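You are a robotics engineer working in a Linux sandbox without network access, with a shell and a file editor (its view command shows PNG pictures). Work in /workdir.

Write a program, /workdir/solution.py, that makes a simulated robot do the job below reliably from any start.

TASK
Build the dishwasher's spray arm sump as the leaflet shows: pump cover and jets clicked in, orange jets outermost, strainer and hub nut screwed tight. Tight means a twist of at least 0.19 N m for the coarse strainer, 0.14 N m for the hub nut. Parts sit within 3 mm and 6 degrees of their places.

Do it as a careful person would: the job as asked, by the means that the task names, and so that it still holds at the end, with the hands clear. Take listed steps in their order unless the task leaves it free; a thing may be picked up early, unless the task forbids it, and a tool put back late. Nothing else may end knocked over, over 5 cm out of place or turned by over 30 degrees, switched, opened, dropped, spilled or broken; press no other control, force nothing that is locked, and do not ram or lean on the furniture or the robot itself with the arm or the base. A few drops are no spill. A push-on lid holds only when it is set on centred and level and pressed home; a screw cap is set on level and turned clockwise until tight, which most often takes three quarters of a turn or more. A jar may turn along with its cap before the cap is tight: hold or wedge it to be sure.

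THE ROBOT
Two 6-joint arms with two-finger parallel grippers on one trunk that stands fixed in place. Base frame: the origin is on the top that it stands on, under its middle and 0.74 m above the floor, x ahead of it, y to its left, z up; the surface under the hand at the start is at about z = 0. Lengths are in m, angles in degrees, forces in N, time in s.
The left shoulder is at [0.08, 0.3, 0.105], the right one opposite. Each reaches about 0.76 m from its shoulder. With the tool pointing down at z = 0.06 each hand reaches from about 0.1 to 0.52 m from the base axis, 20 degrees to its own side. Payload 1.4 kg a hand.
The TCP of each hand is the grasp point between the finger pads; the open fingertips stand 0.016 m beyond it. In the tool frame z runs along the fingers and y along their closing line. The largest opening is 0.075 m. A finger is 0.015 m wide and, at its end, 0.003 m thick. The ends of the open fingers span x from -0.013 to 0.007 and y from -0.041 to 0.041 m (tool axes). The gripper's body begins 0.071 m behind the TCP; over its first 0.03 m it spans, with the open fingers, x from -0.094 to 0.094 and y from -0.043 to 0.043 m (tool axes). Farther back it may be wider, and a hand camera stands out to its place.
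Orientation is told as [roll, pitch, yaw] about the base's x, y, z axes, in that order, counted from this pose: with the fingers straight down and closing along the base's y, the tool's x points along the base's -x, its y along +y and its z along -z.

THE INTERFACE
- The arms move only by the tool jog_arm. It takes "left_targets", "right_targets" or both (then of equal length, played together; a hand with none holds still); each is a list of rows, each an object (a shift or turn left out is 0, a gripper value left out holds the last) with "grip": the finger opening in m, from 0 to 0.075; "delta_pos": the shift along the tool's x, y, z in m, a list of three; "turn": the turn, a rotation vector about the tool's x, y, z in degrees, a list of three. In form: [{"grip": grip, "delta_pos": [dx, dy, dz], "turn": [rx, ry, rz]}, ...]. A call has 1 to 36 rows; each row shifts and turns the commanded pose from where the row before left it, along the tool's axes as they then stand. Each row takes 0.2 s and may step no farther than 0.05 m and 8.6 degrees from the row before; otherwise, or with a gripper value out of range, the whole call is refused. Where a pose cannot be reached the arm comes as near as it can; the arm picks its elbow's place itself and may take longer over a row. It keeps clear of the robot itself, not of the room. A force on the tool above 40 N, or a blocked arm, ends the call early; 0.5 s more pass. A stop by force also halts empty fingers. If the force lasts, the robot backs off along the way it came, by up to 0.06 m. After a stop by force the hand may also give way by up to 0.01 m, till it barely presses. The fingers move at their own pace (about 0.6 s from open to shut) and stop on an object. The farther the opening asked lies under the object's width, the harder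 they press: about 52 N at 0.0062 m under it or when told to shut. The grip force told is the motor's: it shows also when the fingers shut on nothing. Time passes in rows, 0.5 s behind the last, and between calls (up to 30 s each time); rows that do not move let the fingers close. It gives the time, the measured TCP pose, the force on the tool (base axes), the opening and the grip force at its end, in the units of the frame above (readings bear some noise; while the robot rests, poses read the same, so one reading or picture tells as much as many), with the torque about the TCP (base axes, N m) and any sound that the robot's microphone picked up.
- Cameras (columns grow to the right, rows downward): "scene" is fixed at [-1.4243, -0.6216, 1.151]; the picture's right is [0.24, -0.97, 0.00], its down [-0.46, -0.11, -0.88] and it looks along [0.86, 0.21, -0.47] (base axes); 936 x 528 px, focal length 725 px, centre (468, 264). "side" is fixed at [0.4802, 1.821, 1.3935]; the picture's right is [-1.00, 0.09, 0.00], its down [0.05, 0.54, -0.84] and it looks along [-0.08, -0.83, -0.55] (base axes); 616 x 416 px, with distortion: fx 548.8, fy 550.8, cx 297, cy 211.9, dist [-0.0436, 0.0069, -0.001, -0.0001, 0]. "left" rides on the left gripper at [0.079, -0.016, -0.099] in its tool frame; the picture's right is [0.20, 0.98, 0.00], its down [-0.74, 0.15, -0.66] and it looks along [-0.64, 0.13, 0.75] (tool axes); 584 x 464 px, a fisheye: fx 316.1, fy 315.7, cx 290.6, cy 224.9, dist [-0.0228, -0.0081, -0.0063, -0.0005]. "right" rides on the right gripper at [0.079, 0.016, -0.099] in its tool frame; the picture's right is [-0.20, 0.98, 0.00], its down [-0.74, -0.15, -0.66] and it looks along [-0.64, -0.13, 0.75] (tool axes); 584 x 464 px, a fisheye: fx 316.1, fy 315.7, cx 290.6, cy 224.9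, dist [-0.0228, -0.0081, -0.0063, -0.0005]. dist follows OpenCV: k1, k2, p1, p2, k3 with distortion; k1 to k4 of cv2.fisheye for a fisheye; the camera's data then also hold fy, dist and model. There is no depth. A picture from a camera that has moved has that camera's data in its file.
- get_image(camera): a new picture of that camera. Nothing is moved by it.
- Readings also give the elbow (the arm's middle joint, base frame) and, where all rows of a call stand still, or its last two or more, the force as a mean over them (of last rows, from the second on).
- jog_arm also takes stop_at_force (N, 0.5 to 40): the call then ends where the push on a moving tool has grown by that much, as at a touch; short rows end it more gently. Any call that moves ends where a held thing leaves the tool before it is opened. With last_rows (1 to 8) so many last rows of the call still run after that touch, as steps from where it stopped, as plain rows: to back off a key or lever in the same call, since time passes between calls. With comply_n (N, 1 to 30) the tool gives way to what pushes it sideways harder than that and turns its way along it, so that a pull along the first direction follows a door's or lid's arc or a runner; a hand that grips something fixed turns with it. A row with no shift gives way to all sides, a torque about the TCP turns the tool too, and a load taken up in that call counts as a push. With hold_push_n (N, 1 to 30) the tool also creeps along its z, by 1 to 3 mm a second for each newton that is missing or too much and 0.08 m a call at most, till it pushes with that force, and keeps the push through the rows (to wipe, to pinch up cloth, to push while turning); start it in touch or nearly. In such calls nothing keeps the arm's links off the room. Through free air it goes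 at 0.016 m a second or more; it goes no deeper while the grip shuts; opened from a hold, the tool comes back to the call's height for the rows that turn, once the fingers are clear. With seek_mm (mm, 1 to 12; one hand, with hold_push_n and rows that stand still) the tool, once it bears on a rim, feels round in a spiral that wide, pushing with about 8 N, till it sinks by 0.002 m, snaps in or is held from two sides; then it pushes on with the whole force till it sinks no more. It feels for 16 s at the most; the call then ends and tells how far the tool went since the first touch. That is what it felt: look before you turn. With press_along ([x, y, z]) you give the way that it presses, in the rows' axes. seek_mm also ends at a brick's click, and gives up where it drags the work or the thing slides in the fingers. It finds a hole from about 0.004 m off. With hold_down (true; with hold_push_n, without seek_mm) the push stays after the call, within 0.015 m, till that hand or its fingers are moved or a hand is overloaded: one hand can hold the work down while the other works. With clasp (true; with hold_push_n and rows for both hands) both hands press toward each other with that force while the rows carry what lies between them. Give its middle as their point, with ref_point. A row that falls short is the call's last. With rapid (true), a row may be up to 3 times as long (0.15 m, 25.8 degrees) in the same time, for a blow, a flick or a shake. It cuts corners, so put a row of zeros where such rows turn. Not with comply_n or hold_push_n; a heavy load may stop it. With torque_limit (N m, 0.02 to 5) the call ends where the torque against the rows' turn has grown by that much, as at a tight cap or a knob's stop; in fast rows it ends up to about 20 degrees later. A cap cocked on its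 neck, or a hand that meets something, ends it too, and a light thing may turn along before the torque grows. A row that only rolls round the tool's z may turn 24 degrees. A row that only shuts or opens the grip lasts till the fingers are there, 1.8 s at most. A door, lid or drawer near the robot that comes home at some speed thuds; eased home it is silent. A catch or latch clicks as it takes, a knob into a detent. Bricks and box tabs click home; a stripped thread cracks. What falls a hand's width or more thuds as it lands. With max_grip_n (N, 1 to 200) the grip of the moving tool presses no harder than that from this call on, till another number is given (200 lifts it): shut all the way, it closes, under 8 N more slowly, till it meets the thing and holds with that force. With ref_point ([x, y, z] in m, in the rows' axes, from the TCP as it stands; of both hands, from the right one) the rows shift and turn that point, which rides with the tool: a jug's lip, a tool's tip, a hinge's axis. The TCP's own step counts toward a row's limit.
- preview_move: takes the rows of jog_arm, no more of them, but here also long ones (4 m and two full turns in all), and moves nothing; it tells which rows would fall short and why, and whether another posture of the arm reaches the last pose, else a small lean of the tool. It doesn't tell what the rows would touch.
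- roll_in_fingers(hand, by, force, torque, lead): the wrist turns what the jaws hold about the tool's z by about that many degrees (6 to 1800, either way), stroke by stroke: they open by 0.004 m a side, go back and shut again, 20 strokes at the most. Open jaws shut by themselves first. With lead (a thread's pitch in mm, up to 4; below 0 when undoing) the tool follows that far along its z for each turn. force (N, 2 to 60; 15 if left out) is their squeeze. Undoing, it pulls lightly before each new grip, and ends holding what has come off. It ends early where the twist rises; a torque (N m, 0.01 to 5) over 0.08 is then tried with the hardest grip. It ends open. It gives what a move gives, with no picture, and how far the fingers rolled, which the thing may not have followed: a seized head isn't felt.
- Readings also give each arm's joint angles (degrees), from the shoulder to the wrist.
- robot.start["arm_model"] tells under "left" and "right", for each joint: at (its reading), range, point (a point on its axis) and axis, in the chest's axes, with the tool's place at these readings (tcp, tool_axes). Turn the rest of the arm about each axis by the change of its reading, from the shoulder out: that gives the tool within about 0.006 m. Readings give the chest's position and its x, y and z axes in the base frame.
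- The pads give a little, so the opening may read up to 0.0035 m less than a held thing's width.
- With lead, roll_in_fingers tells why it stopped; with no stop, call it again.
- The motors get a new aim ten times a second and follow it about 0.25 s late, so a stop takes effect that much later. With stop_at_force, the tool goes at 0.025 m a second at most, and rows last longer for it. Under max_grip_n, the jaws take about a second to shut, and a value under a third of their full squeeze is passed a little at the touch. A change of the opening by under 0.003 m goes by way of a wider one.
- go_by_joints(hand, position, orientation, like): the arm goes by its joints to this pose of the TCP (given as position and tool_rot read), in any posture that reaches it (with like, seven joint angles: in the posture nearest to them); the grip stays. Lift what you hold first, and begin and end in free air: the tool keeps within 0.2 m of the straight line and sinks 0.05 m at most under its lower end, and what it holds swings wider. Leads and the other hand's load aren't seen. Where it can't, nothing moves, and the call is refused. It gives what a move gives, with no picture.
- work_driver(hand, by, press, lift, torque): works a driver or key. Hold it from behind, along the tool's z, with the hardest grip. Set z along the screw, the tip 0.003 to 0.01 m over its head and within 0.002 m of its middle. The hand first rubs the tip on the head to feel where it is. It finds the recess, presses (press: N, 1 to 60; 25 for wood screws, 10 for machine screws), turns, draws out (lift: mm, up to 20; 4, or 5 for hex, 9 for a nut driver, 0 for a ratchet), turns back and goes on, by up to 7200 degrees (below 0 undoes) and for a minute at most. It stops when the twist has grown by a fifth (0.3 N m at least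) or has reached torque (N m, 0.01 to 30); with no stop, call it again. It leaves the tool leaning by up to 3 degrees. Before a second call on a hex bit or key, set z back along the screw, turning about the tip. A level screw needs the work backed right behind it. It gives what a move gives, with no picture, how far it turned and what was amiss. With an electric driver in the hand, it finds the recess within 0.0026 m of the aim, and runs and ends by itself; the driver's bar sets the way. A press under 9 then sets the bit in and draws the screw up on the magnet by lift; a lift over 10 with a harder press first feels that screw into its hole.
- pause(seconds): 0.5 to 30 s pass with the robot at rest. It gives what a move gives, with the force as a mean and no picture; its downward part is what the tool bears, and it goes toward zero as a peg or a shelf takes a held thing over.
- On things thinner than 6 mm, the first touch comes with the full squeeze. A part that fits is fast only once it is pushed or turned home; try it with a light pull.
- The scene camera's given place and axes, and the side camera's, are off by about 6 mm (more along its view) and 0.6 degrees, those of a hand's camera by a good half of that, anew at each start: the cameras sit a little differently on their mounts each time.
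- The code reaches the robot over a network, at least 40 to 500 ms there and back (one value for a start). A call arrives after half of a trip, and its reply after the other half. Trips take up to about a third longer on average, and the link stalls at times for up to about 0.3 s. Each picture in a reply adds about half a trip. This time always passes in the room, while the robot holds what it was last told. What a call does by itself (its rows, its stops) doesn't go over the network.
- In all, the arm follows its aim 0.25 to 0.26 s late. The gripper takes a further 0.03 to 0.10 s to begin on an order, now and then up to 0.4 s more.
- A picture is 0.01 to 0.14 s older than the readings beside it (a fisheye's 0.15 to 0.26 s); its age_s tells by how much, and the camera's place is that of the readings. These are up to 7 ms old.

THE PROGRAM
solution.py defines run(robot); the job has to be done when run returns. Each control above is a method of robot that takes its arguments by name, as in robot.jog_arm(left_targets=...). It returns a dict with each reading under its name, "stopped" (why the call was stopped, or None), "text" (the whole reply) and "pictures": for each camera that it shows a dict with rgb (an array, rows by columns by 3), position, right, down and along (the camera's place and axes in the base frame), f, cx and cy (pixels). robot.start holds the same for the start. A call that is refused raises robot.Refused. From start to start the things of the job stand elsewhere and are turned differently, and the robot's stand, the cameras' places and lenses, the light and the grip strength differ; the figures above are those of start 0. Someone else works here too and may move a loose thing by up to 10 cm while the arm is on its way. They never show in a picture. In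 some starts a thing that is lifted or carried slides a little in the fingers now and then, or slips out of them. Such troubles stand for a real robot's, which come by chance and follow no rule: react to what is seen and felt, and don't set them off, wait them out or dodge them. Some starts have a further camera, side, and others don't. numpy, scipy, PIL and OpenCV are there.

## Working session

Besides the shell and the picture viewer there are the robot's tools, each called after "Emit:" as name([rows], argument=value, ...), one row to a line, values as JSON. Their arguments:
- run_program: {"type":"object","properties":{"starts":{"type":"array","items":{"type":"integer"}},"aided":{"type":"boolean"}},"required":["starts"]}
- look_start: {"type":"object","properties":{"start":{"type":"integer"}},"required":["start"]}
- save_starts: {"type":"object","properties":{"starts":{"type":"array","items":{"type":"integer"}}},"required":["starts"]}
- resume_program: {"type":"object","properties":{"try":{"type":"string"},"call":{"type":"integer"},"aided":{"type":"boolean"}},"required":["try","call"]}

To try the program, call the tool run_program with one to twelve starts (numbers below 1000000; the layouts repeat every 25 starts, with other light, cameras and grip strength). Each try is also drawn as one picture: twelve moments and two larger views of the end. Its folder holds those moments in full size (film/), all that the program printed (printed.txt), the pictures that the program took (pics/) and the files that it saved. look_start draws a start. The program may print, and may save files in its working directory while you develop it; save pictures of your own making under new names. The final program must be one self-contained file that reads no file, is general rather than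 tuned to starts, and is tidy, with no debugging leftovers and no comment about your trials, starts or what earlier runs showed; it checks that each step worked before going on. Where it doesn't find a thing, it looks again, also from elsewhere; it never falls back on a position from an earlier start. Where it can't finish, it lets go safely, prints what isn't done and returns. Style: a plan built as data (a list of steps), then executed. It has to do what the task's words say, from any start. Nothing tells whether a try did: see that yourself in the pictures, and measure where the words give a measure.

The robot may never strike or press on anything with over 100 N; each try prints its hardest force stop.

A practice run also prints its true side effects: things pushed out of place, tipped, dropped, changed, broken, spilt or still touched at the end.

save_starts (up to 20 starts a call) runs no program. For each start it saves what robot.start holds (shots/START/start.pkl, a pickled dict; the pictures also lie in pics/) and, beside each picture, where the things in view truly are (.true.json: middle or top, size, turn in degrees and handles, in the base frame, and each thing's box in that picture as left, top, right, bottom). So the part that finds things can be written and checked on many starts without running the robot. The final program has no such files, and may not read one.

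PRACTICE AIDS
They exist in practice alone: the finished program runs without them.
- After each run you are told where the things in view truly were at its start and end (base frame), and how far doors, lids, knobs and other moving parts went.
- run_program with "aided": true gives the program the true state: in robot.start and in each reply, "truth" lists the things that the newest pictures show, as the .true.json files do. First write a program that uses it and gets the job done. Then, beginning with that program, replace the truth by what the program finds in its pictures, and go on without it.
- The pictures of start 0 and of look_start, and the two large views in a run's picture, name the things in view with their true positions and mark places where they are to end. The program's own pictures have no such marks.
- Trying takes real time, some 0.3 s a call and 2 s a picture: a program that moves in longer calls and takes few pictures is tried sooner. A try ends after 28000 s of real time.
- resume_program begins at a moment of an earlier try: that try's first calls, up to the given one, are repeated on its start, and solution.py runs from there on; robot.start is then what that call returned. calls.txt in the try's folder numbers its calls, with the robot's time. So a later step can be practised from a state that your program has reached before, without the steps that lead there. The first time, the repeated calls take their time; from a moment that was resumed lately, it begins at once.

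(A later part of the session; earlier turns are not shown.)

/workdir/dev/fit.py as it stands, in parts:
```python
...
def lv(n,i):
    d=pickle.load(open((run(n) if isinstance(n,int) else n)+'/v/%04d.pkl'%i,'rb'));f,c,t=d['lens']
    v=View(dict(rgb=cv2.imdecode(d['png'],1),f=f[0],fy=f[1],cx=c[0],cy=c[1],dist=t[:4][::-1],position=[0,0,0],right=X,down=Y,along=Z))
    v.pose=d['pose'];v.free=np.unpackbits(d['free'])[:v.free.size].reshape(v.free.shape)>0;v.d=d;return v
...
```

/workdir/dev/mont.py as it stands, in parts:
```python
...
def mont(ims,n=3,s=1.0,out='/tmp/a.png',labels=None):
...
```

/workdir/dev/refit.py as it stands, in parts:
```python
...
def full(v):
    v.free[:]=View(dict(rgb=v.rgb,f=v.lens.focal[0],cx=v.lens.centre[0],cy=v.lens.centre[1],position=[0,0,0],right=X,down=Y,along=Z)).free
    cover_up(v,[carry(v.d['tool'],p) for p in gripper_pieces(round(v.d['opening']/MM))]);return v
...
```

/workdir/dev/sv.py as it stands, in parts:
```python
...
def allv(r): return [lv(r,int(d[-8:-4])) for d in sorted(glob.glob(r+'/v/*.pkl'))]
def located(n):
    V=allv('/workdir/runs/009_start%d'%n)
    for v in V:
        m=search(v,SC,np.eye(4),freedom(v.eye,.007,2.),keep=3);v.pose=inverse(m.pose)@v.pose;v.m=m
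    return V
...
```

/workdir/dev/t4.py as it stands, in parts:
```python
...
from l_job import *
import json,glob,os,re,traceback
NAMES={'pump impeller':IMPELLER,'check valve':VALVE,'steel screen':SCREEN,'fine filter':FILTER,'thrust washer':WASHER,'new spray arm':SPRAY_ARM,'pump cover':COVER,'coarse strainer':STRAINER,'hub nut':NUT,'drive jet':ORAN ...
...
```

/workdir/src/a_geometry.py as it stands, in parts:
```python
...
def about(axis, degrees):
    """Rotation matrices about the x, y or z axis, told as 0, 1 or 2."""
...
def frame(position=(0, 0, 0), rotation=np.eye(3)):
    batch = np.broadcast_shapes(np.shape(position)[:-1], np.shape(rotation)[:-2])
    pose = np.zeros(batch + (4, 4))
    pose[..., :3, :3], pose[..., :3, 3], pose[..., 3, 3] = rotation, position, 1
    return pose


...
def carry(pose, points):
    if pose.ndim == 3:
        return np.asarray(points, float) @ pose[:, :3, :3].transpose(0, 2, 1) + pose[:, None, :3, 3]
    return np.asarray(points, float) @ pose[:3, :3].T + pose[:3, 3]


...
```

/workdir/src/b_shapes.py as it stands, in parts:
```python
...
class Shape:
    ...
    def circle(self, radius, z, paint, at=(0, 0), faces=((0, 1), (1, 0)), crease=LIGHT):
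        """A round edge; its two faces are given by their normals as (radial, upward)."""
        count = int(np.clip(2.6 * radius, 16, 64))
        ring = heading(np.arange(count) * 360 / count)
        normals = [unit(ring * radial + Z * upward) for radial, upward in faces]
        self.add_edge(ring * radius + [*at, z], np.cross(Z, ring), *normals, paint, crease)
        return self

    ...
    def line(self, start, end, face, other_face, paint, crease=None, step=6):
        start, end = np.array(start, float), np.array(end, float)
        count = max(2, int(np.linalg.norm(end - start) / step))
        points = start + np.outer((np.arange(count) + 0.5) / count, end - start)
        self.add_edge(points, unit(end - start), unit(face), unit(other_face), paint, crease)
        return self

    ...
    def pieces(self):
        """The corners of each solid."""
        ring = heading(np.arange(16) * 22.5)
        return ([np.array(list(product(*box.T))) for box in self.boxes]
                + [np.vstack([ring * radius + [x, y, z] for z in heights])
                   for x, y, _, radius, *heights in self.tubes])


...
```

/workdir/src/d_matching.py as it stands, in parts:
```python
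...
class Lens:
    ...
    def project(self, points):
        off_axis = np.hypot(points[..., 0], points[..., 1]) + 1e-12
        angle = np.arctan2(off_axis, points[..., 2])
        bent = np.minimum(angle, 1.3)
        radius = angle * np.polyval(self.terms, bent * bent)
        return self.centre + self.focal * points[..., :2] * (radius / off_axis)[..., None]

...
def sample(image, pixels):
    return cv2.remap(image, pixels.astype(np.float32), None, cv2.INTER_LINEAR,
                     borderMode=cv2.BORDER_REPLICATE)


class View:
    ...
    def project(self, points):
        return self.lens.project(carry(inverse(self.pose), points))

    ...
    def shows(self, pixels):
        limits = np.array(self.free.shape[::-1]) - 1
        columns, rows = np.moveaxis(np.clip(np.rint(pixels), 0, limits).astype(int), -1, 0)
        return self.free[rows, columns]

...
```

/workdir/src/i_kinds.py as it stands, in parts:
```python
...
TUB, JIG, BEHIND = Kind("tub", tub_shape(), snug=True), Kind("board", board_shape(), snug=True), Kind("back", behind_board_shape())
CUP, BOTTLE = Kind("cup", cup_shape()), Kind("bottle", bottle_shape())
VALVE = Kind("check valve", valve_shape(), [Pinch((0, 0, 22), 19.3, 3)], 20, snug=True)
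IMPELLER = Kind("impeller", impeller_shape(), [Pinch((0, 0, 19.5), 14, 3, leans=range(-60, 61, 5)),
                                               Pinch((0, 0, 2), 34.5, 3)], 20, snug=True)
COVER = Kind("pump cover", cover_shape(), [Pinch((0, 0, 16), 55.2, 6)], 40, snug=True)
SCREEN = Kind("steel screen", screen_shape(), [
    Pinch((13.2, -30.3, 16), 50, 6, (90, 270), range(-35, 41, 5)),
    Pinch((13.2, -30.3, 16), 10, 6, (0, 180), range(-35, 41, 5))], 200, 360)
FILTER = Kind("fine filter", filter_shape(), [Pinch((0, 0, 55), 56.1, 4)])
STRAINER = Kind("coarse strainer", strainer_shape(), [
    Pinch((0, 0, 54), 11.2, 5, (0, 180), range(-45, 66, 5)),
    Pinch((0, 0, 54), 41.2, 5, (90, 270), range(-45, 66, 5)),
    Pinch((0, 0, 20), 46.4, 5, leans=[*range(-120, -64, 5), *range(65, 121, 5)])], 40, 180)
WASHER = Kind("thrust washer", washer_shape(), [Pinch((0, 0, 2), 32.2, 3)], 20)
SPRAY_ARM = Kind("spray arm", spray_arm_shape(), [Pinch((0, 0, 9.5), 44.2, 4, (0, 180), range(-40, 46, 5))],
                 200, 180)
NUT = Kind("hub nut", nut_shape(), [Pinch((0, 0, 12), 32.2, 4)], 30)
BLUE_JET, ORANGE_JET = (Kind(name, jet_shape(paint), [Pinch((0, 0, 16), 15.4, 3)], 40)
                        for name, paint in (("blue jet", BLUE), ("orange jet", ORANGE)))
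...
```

View /workdir/runs/014_start55/film/11_758s.png

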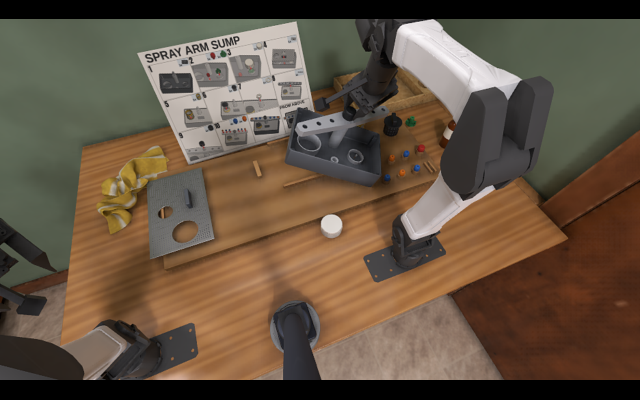

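```bash
cd /workdir
cat dev/sv.py dev/mont.py dev/vw.py dev/fake.py dev/t3.py; sed -n 1,79p dev/fit.py; ls runs/009_start26/v
```

```text
from fit import *
from g_parts import *
J=frame((.4309,-.1597,0))
SC=Group([(tub_shape(),J),(board_shape(),J)]+[(jet_shape(ORANGE if y==-.403 else BLUE),frame((x,y,.022))) for x in(.265,.323) for y in(-.355,-.403,-.451)])
def allv(r): return [lv(r,int(d[-8:-4])) for d in sorted(glob.glob(r+'/v/*.pkl'))]
def located(n):
    V=allv('/workdir/runs/009_start%d'%n)
    for v in V:
        m=search(v,SC,np.eye(4),freedom(v.eye,.007,2.),keep=3);v.pose=inverse(m.pose)@v.pose;v.m=m
    return V
def wire(v,P,s=1.5,im=None):
    if im is None: im=draw(v,[],s)
    for a,b in P:
        u=(v.project(np.linspace(a,b,20)*MM)+.5)*s-.5;cv2.polylines(im,[np.rint(u*16).astype(np.int32)],False,(255,255,0),1,cv2.LINE_AA,4)
    return im
def tri(*obs):
    A=np.zeros((3,3));b=np.zeros(3)
    for v,u in obs:
        d=v.rays(np.array(u,float));M=np.eye(3)-np.outer(d,d);A+=M;b+=M@v.eye
    return np.linalg.solve(A,b)*1000
import cv2,numpy as np,sys
def mont(ims,n=3,s=1.0,out='/tmp/a.png',labels=None):
    ims=[cv2.imread(i) if isinstance(i,str) else i for i in ims]
    ims=[cv2.resize(i,None,fx=s,fy=s,interpolation=cv2.INTER_AREA if s<1 else cv2.INTER_CUBIC) if s!=1 else i.copy() for i in ims]
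    h=max(i.shape[0] for i in ims);w=max(i.shape[1] for i in ims)
    m=(len(ims)+n-1)//n;C=np.zeros((m*h,n*w,3),np.uint8)
    for k,i in enumerate(ims):
        if labels: cv2.putText(i,str(labels[k]),(4,16),0,0.5,(0,255,255),1)
        C[k//n*h:k//n*h+i.shape[0],k%n*w:k%n*w+i.shape[1]]=i
    cv2.imwrite(out,C)
if __name__=='__main__':
    mont(sys.argv[3:],int(sys.argv[1]),float(sys.argv[2]),labels=[a.split('/')[-1] for a in sys.argv[3:]])
"""vw.py run n n n ... : draws the believed things on logged views"""
from fit import *
from i_kinds import *
import i_kinds
from mont import mont
KINDS={k.name:k for k in vars(i_kinds).values() if isinstance(k,Kind)}
def R(s): return glob.glob('/workdir/runs/%s*'%s)[0]
def things(v): return [Thing(KINDS[n],p,pl) if n in KINDS else None for n,p,pl in v.d['things']]
def show(v,s=1.3,plain=False,box=None,gamma=.8):
    T=things(v);h=v.d['held']
    sol=[t.solid for i,t in enumerate(T) if t and i!=h]
    im=draw(v,[] if plain else [(Group(sol),np.eye(4))],s,gamma=gamma)
    if h is not None and not plain:
        f=v.free.copy();v.free[:]=True;cover_up(v,[carry(v.d['tool'],p) for p in gripper_pieces(round(v.d['opening']/MM))])
        e=v.visible(*T[h].solid,[(Group(sol),np.eye(4))]);v.free=f
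        if len(e.point):
            for p in v.project(carry(T[h].pose,e.point)): cv2.circle(im,tuple(int(round(((q+.5)*s-.5)*16)) for q in p),16,(255,0,255),-1,cv2.LINE_AA,4)
    if box: im=im[int(box[1]*s):int(box[3]*s),int(box[0]*s):int(box[2]*s)]
    return np.ascontiguousarray(im)
if __name__=='__main__':
    r=R(sys.argv[1]);a=sys.argv[2:];plain='p' in a;zoom='z' in a;ns=[int(x) for x in a if x.isdigit()]
    mont([show(lv(r,n),2.4 if zoom else 1.15,plain,(170,70,420,290) if zoom else None) for n in ns],3 if zoom and len(ns)>4 else 2,labels=ns)
"""kinematic stand-in, only to catch crashes before a real run"""
from fit import *
from e_chain import *
class Fake:
    class Refused(Exception): pass
    def __init__(s,n):
        s.start=pickle.load(open(f'/workdir/shots/{n}/start.pkl','rb'));s.T={h:tool_reading(s.start,h) for h in('left','right')}
        s.M={h:inverse(s.T[h])@camera_pose(s.start['pictures'][h]) for h in s.T};s.w=dict(left=.075,right=.075);s.t=0
    def reply(s):
        r=dict(stopped=None,text='',time=s.t)
        for h,T in s.T.items():
            r.update({h+'_position':T[:3,3],h+'_tool_rot':Rotation.from_matrix(T[:3,:3]@FINGERS_DOWN).as_euler('xyz',degrees=True),h+'_gripper_width':s.w[h],h+'_grip_force':0,h+'_contact_force':[0,0,0],h+'_wrist_torque':[0,0,0]})
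        return r
    def jog_arm(s,**k):
        for h in s.T:
            rows=k.get(h+'_targets',[]);assert len(rows)<=36
            for r in rows:
                d,t=r.get('delta_pos',[0,0,0]),r.get('turn',[0,0,0]);assert np.linalg.norm(d)<=.05 and np.linalg.norm(t)<=8.6,r
                s.T[h]=s.T[h]@frame(d,spin(t));s.w[h]=r.get('grip',s.w[h]);s.t+=.2
        s.t+=.5;return s.reply()
    def get_image(s,camera):
        p=dict(s.start['pictures'][camera]);C=s.T[camera]@s.M[camera];p.update(position=C[:3,3],right=C[:3,0],down=C[:3,1],along=C[:3,2]);return dict(pictures={camera:p})
from t2 import *
def run(robot):
    arms={s:Arm(robot,s) for s in('left','right')}
    for s,sg,facings in(('right',1,(-80,-58,-36,-14,8,30)),('left',-1,(0,-25))):
        a=arms[s];say(s,a.find_mount(robot.start['pictures'][s]))
        lad=a.ladder(a.pose);path=list(lad[3::3]);last=path[-1]
        for f in facings:
            G=a.chain.pose(np.array([f,-5,78,90,sg*25,-sg*85.]))
            a.follow(path+list(a.sweep(last,G,.04,7)));path=[];last=G
            v=a.picture();v.pose=a.pose@a.mount;devlog.view(v,s,tool=a.pose,opening=a.opening,mount=a.mount,joints=a.joints)
"""offline: fit model sizes and per-view poses to pictures"""
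import sys;sys.path.insert(0,'/workdir/src')
from ld import *
from d_matching import *
def vis_mask(view,shape,pose,others=()):
    eye=carry(inverse(pose),view.eye);e=shape.edges(eye);pts=carry(pose,e.point)
    keep=view.shows(view.project(pts))&~shape.hides(e.point,eye)
    for o,op in others: keep&=~o.hides(carry(inverse(op),pts),carry(inverse(op),view.eye),.0003)
    return e,keep,eye
def bundle(build,P,free,items,reaches=(4,3,2,2,1.5,1.5),sig=3.,verbose=True):
    """items: dict(view,pose,ways,arg[,others,group]); poses of a group share their amounts"""
    P=dict(P);P0=dict(P);n=len(free);off={};N=n
    for i,it in enumerate(items):
        g=it.setdefault('group',('own',i))
        if g not in off: off[g]=N;N+=len(it['ways'])
    am=np.zeros(N)
    for reach in reaches:
        cache={};Js=[];os_=[];cs=[]
        for it in items:
            a=it.get('arg');o=off[it['group']];k=len(it['ways'])
            if a not in cache: cache[a]=[build(P,a)]+[build({**P,f:P[f]+1e-3},a) for f in free]
            sh=cache[a];now=screw(am[o:o+k]@it['ways'])@it['pose'];v=it['view'];it['now']=now
            e,keep,eye=vis_mask(v,sh[0],now,it.get('others',()))
            it['n']=keep.sum()
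            if not keep.any(): continue
            ek=Edges(*(c[keep] for c in e));px,nr=v.trace(ek,now);of,cl=v.find(px,nr,ek.paint,reach)
            J=np.zeros((len(px),N));J[:,o:o+k]=(pixel_motion(v,carry(now,ek.point),it['ways'])*nr).sum(2).T
            for j in range(n):
                e2=sh[1+j].edges(eye)
                if len(e2.point)==len(e.point): J[:,j]=((v.project(carry(now,e2.point[keep]))-px)*nr).sum(1)/1e-3*sig
            Js.append(J);os_.append(of);cs.append(cl);it['sup']=(np.minimum(2*cl,1)*np.exp(-of**2/2)).mean()
        J,of,cl=map(np.concatenate,(Js,os_,cs));left=of
        for _ in range(4):
            w=cl/(1+(left/(.45*reach))**2)**2/(.6*reach)**2
            H=J.T@(J*w[:,None])+np.eye(N);st=np.linalg.solve(H,J.T@(w*of)-am);left=of-J@st
        am+=st
        for j,f in enumerate(free): P[f]=P0[f]+am[j]*sig
    sd=np.sqrt(np.diag(np.linalg.inv(H)))
    for it in items:
        o=off[it['group']];it['am']=am[o:o+len(it['ways'])];it['now']=screw(it['am']@it['ways'])@it['pose']
    if verbose: print(' '.join('%s=%.2f(%.2f)'%(f,P[f],sd[j]*sig) for j,f in enumerate(free)));print('support',np.round([it.get('sup',0) for it in items],2).tolist()[:70])
    return P
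def draw(view,things,s=2,box=None,gamma=1,others=(),mask=False):
    im=view.rgb[...,::-1].copy()
    if gamma!=1: im=(255*(im/255.)**gamma).astype(np.uint8)
    if mask: im[~view.free]=im[~view.free]//2+np.array([60,0,60],np.uint8)
    im=cv2.resize(im,None,fx=s,fy=s,interpolation=cv2.INTER_CUBIC)
    for shape,pose in things:
        e=view.visible(shape,pose,others)
        if not len(e.point): continue
        px,nr=view.trace(e,pose);of,cl=view.find(px,nr,e.paint,1.5)
        for p,o,c in zip(px,of,cl):
            cv2.circle(im,tuple(int(round(((q+.5)*s-.5)*16)) for q in p),18,(0,255,0) if c>.2 and abs(o)<1 else (0,0,255),-1,cv2.LINE_AA,4)
    if box is not None:
        x0,y0,x1,y1=[int(max(0,b)*s) for b in box];im=im[y0:y1,x0:x1]
    return np.ascontiguousarray(im)
DOWN=np.diag([-1.,1,-1])
def tool(r,h): return frame(r[h+'_position'],Rotation.from_euler('xyz',r[h+'_tool_rot'],degrees=True).as_matrix()@DOWN)
from c_gripper import *
def mount_of(pic,r,h):
    v=View(pic);v.pose=inverse(tool(r,h))@v.pose
    m=search(v,finger_shape(r[h+'_gripper_width']),np.eye(4),freedom(v.eye,.004,.3))
    return inverse(m.pose)@v.pose
def views(n,start):
    st,S=shots(n);s0=pickle.load(open(f'/workdir/shots/{start}/start.pkl','rb'))
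    M={h:mount_of(s0['pictures'][h],s0,h) for h in('left','right')}
    for s in S:
        h=s['h']
        if h not in M: continue
        v=View(s['pic']);s['tool']=tool(s['r'],h);v.pose=s['tool']@M[h];s['mount']=M[h]
        cover_up(v,[carry(s['tool'],p) for p in gripper_pieces(s['r'][h+'_gripper_width'])]);s['view']=v
    return S
def lv(n,i):
    d=pickle.load(open((run(n) if isinstance(n,int) else n)+'/v/%04d.pkl'%i,'rb'));f,c,t=d['lens']
    v=View(dict(rgb=cv2.imdecode(d['png'],1),f=f[0],fy=f[1],cx=c[0],cy=c[1],dist=t[:4][::-1],position=[0,0,0],right=X,down=Y,along=Z))
    v.pose=d['pose'];v.free=np.unpackbits(d['free'])[:v.free.size].reshape(v.free.shape)>0;v.d=d;return v
def crop(v,p,r=60,s=3,things=(),gamma=1):
    u=v.project(np.array(p)) if len(p)==3 else np.array(p);u=np.clip(u,r,[584-r,464-r])
    return draw(v,things,s,(u[0]-r,u[1]-r,u[0]+r,u[1]+r),gamma)
0002.pkl
0004.pkl
0006.pkl
0008.pkl
0010.pkl
0012.pkl
0014.pkl
0016.pkl
```

```bash
cd /workdir; cat > /tmp/m1.py <<'E'
from sv import *
from mont import mont
V=allv('/workdir/runs/009_start26')[:6]
mont([v.rgb[...,::-1].copy() for v in V],3,1.0)
E
dev/py /tmp/m1.py
```

```text
(no output)
```

View /tmp/a.png

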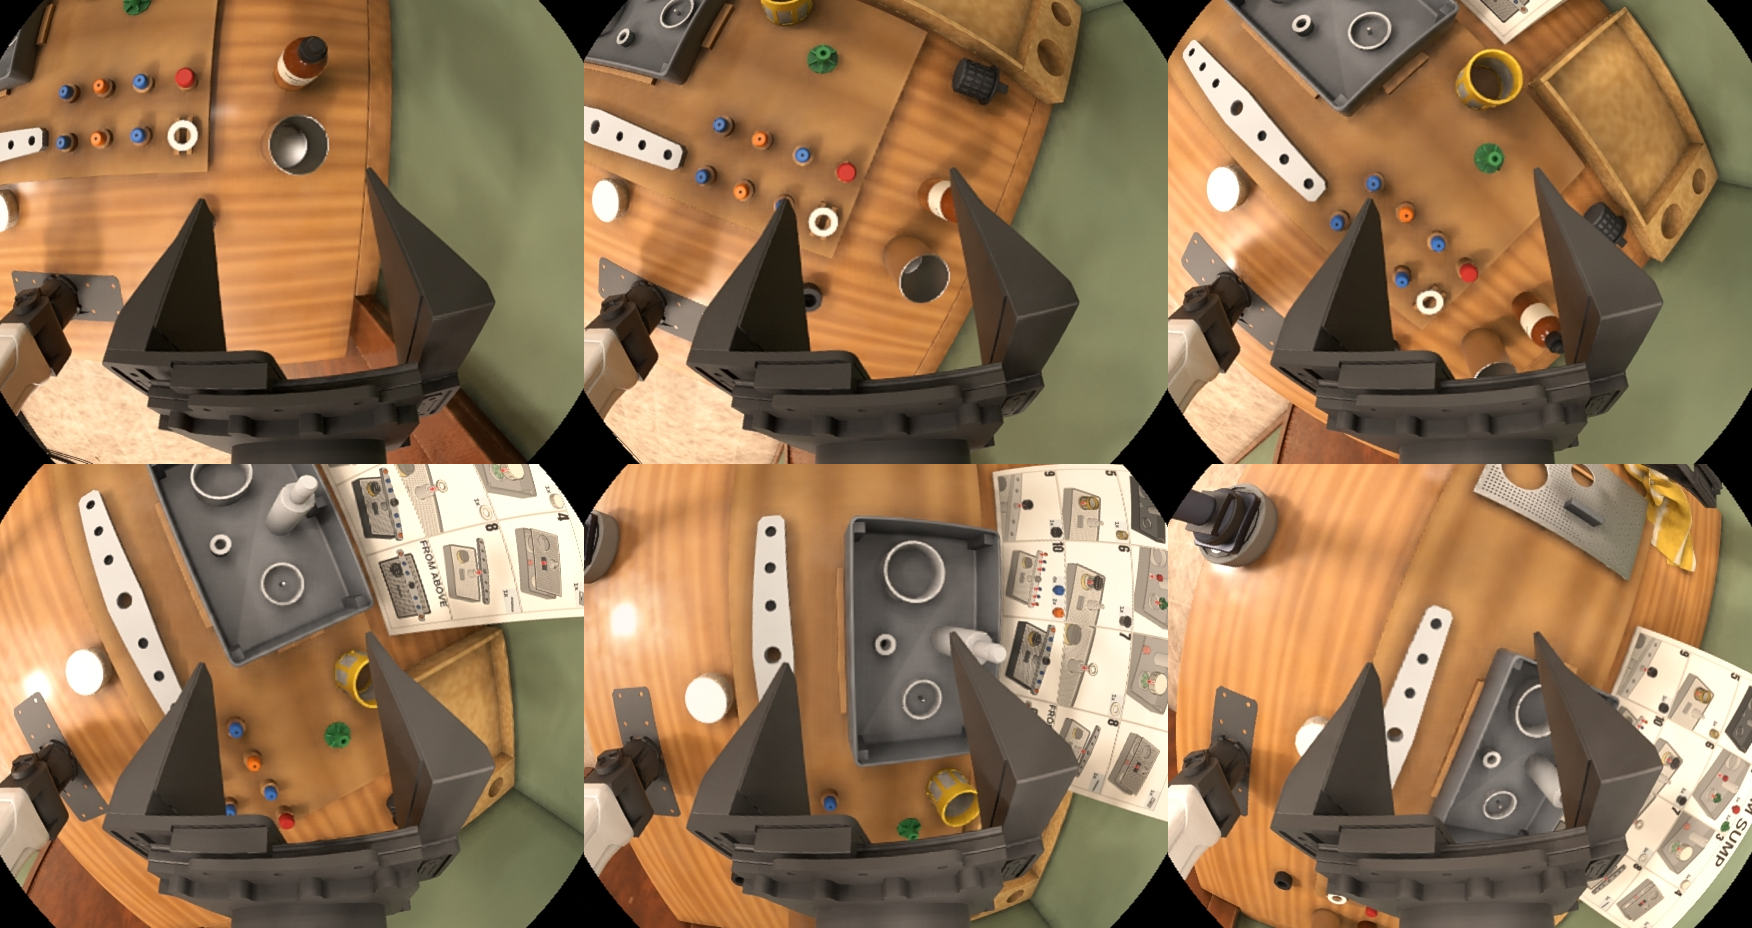

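```bash
cd /workdir; cat > /tmp/m1.py <<'E'
from sv import *
from mont import mont
S=[28,29,31,33,37,38,40,42,43,45,47,26]
mont([lv('/workdir/runs/009_start%d'%n,4).rgb[:360,:,::-1].copy() for n in S],4,.75,labels=S)
E
dev/py /tmp/m1.py
```

```text
(no output)
```

View /tmp/a.png

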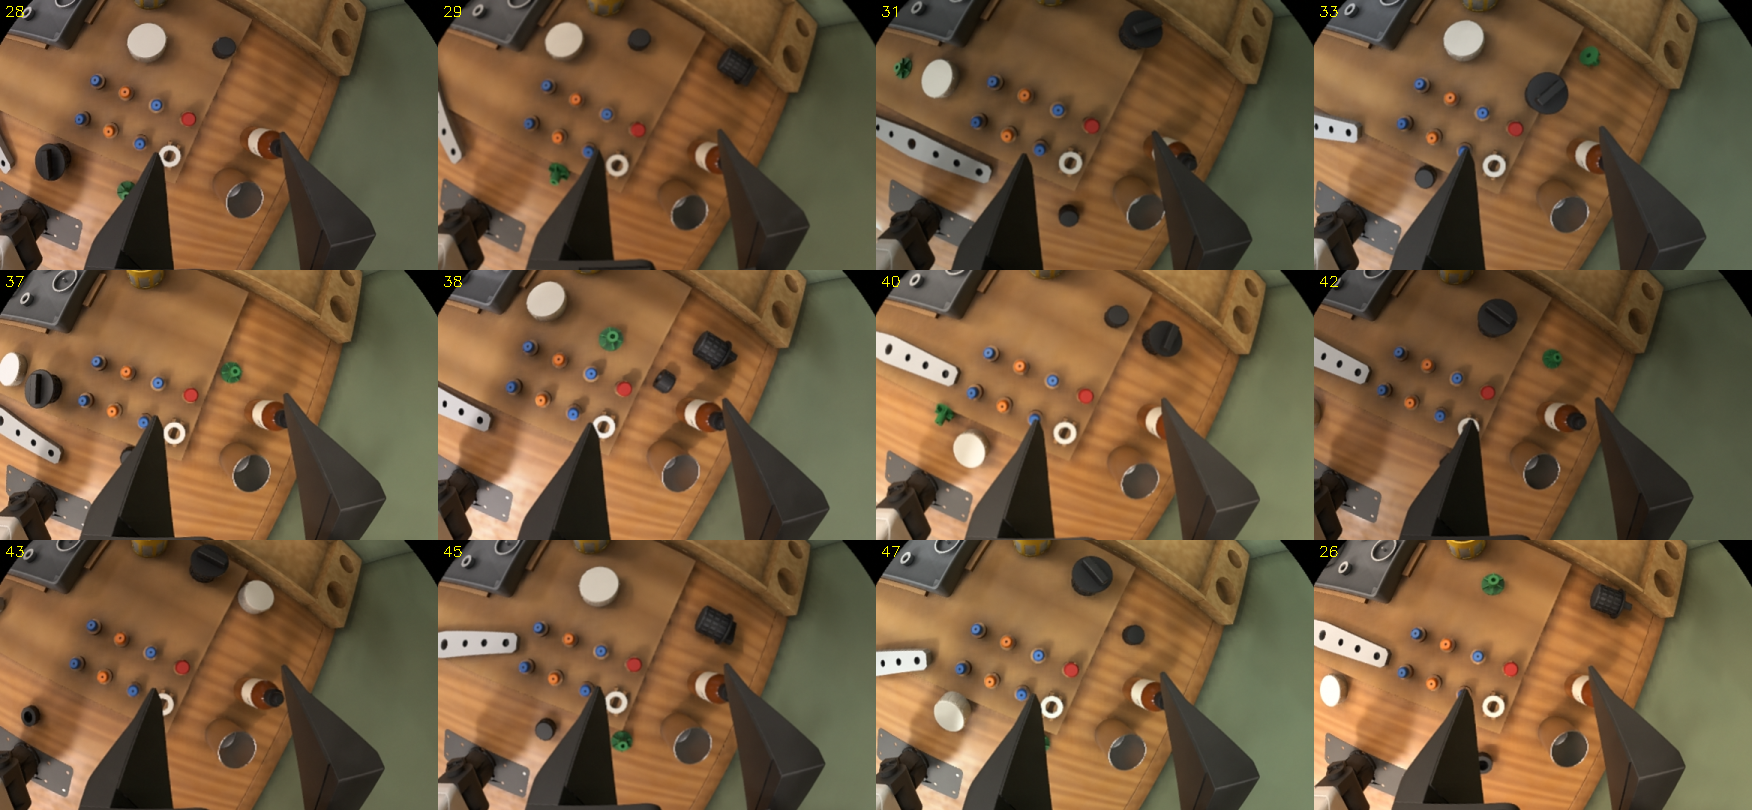

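```bash
cd /workdir; cat > dev/ds.py <<'E'
"""survey data set: located views + truth"""
from sv import *
from i_kinds import *
import json
S=[26,28,29,31,33,37,38,40,42,43,45,47]
NAMES={'pump impeller':IMPELLER,'check valve':VALVE,'steel screen':SCREEN,'fine filter':FILTER,'thrust washer':WASHER,'new spray arm':SPRAY_ARM,'pump cover':COVER,'coarse strainer':STRAINER,'hub nut':NUT,'drive jet':ORANGE_JET,'wash jet':BLUE_JET}
def truth(n):
    T={}
    for f in glob.glob(f'/workdir/shots/{n%25}/pics/*.true.json'):
        for t in json.load(open(f))['things']: T[t['name'],tuple(t['centre'])]=t
    return list(T.values())
def data(n):
    f='/tmp/loc%d.pkl'%n
    V=allv('/workdir/runs/009_start%d'%n)[:6]
    if not os.path.exists(f): pickle.dump([v.pose for v in located(n)[:6]],open(f,'wb'))
    for v,p in zip(V,pickle.load(open(f,'rb'))): v.raw,v.pose=v.pose,p
    return V
E
cat > /tmp/m2.py <<'E'
from ds import *
import os
C={}
for n in S:
    V=data(n);T=truth(n)
    if n==26: print([(t['name'],np.round(t['centre'],3).tolist(),t.get('size')) for t in T if t['name'] not in NAMES])
    for v in V:
        g=np.stack(np.meshgrid(np.arange(.15,.5,.005),np.arange(-.6,.2,.005),[0.01]),-1).reshape(-1,3)
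        u=v.project(g);u=u[v.shows(u)];w=sample(v.tone,u[:,None])[:,0];med=np.median(w,0)
        C.setdefault('wood',[]).append((w-med)[::20]);C.setdefault('med',[]).append(med[None])
        things=[(NAMES[t['name']],frame(np.array(t['centre'])-NAMES[t['name']].middle,about(2,t['yaw']))) for t in T if t['name'] in NAMES and t['tilt']<3]+[(TUB,J),(CUP,frame((.254,-.609,0))),(BOTTLE,frame((.338,-.612,0)))]
        for k,p in things:
            m=np.zeros(v.free.shape,np.uint8)
            for pc in k.shape.pieces(): cv2.fillConvexPoly(m,cv2.convexHull(np.rint(v.project(carry(p,pc))).astype(np.int32)),1)
            m=(cv2.erode(m,np.ones((5,5)))>0)&v.free
            if m.sum()>10:
                x=v.tone[m]-med;C.setdefault(k.name,[]).append(x[np.random.choice(len(x),100)])
for k,x in C.items():
    x=np.vstack(x);print('%-16s'%k,*[np.percentile(x[:,i],[3,15,50,85,97]).round(2) for i in range(3)])
im=np.full((900,1800,3),255,np.uint8)
col={'wood':(100,150,190),'check valve':(0,0,255),'impeller':(0,170,0),'blue jet':(255,0,0),'orange jet':(0,130,255),'fine filter':(0,220,220),'pump cover':(255,0,255),'spray arm':(200,100,200),'thrust washer':(255,150,255),'hub nut':(0,0,0),'coarse strainer':(70,70,70),'tub':(160,160,0),'steel screen':(200,200,120)}
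for k,c in col.items():
    x=np.vstack(C[k]);x=x[np.random.choice(len(x),6000 if k=='wood' else 900)]
    for a in x:
        cv2.circle(im,(int(500+a[1]*280),int(400-a[2]*280)),1,c,-1);cv2.circle(im,(int(1450+(a[1]+a[2])*200),int(350-a[0]*280)),1,c,-1)
for t in np.arange(-1.5,1.6,.5):
    cv2.line(im,(int(500+t*280),0),(int(500+t*280),900),(200,200,200));cv2.line(im,(0,int(400-t*280)),(950,int(400-t*280)),(200,200,200));cv2.line(im,(int(1450+t*200),0),(int(1450+t*200),900),(200,200,200));cv2.line(im,(1000,int(350-t*280)),(1800,int(350-t*280)),(200,200,200))
cv2.imwrite('/tmp/a.png',cv2.resize(im,None,fx=.8,fy=.8,interpolation=cv2.INTER_AREA))
E
sed -i 's/^import json/import json,os/' dev/ds.py; time dev/py /tmp/m2.py
```

```text
[('steel brush cup', [0.253, -0.61, 0.043], [0.055, 0.055, 0.085])]
wood             [-0.7 -0.2 -0.   0.2  0.7] [-0.3 -0.3  0.   0.1  0.1] [-0.4 -0.4  0.   0.1  0.1]
med              [4.4 4.5 4.7 4.8 4.9] [0.2 0.3 0.3 0.3 0.3] [0.3 0.4 0.4 0.4 0.5]
impeller         [-1.1 -0.8 -0.5 -0.2  0. ] [-1.1 -1.  -0.9 -0.7 -0.6] [-0.   0.   0.1  0.2  0.3]
check valve      [-0.8 -0.5 -0.2 -0.2 -0.1] [0.6 0.7 0.8 0.9 0.9] [-0.3 -0.3 -0.3 -0.2 -0.1]
thrust washer    [-0.8 -0.4  0.6  0.8  0.8] [-0.3 -0.3 -0.2 -0.   0. ] [-0.4 -0.3 -0.3 -0.1  0. ]
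spray arm        [-0.8  0.1  0.6  0.7  0.8] [-0.3 -0.3 -0.3 -0.2 -0.1] [-0.4 -0.4 -0.4 -0.3 -0.2]
pump cover       [-0.4  0.1  0.7  0.8  0.9] [-0.3 -0.3 -0.2 -0.2 -0. ] [-0.4 -0.3 -0.3 -0.2 -0. ]
orange jet       [-0.9 -0.4 -0.   0.2  0.3] [0.1 0.2 0.3 0.4 0.4] [0.1 0.1 0.3 0.7 0.8]
blue jet         [-0.9 -0.4 -0.1  0.1  0.2] [-0.8 -0.7 -0.6 -0.6 -0.4] [-0.9 -0.8 -0.8 -0.7 -0.6]
tub              [-1.1 -0.6 -0.1  0.1  0.4] [-0.3 -0.3 -0.3 -0.2 -0. ] [-0.4 -0.4 -0.4 -0.3 -0. ]
cup              [-0.8 -0.6 -0.4 -0.1  0.3] [-0.3 -0.2 -0.   0.1  0.1] [-0.4 -0.3 -0.1  0.2  0.2]
bottle           [-1.1 -0.9 -0.6  0.5  0.7] [-0.3 -0.2  0.1  0.3  0.4] [-0.3 -0.3  0.   0.4  0.5]
fine filter      [-0.9 -0.7 -0.3  0.   0.1] [-0.2 -0.2 -0.1 -0.   0. ] [-0.3 -0.2  0.2  0.8  0.9]
steel screen     [-0.6 -0.1  0.1  0.3  0.5] [-0.3 -0.3 -0.3 -0.2 -0.2] [-0.4 -0.4 -0.3 -0.3 -0.3]
coarse strainer  [-1.5 -1.1 -0.8 -0.6 -0.2] [-0.3 -0.3 -0.2 -0.1 -0.1] [-0.4 -0.4 -0.3 -0.3 -0.1]
hub nut          [-1.2 -1.  -0.7 -0.3 -0.2] [-0.3 -0.3 -0.3 -0.1 -0. ] [-0.4 -0.4 -0.3 -0.2 -0. ]
real	0m23.088s
user	0m33.686s
sys	0m0.669s
```

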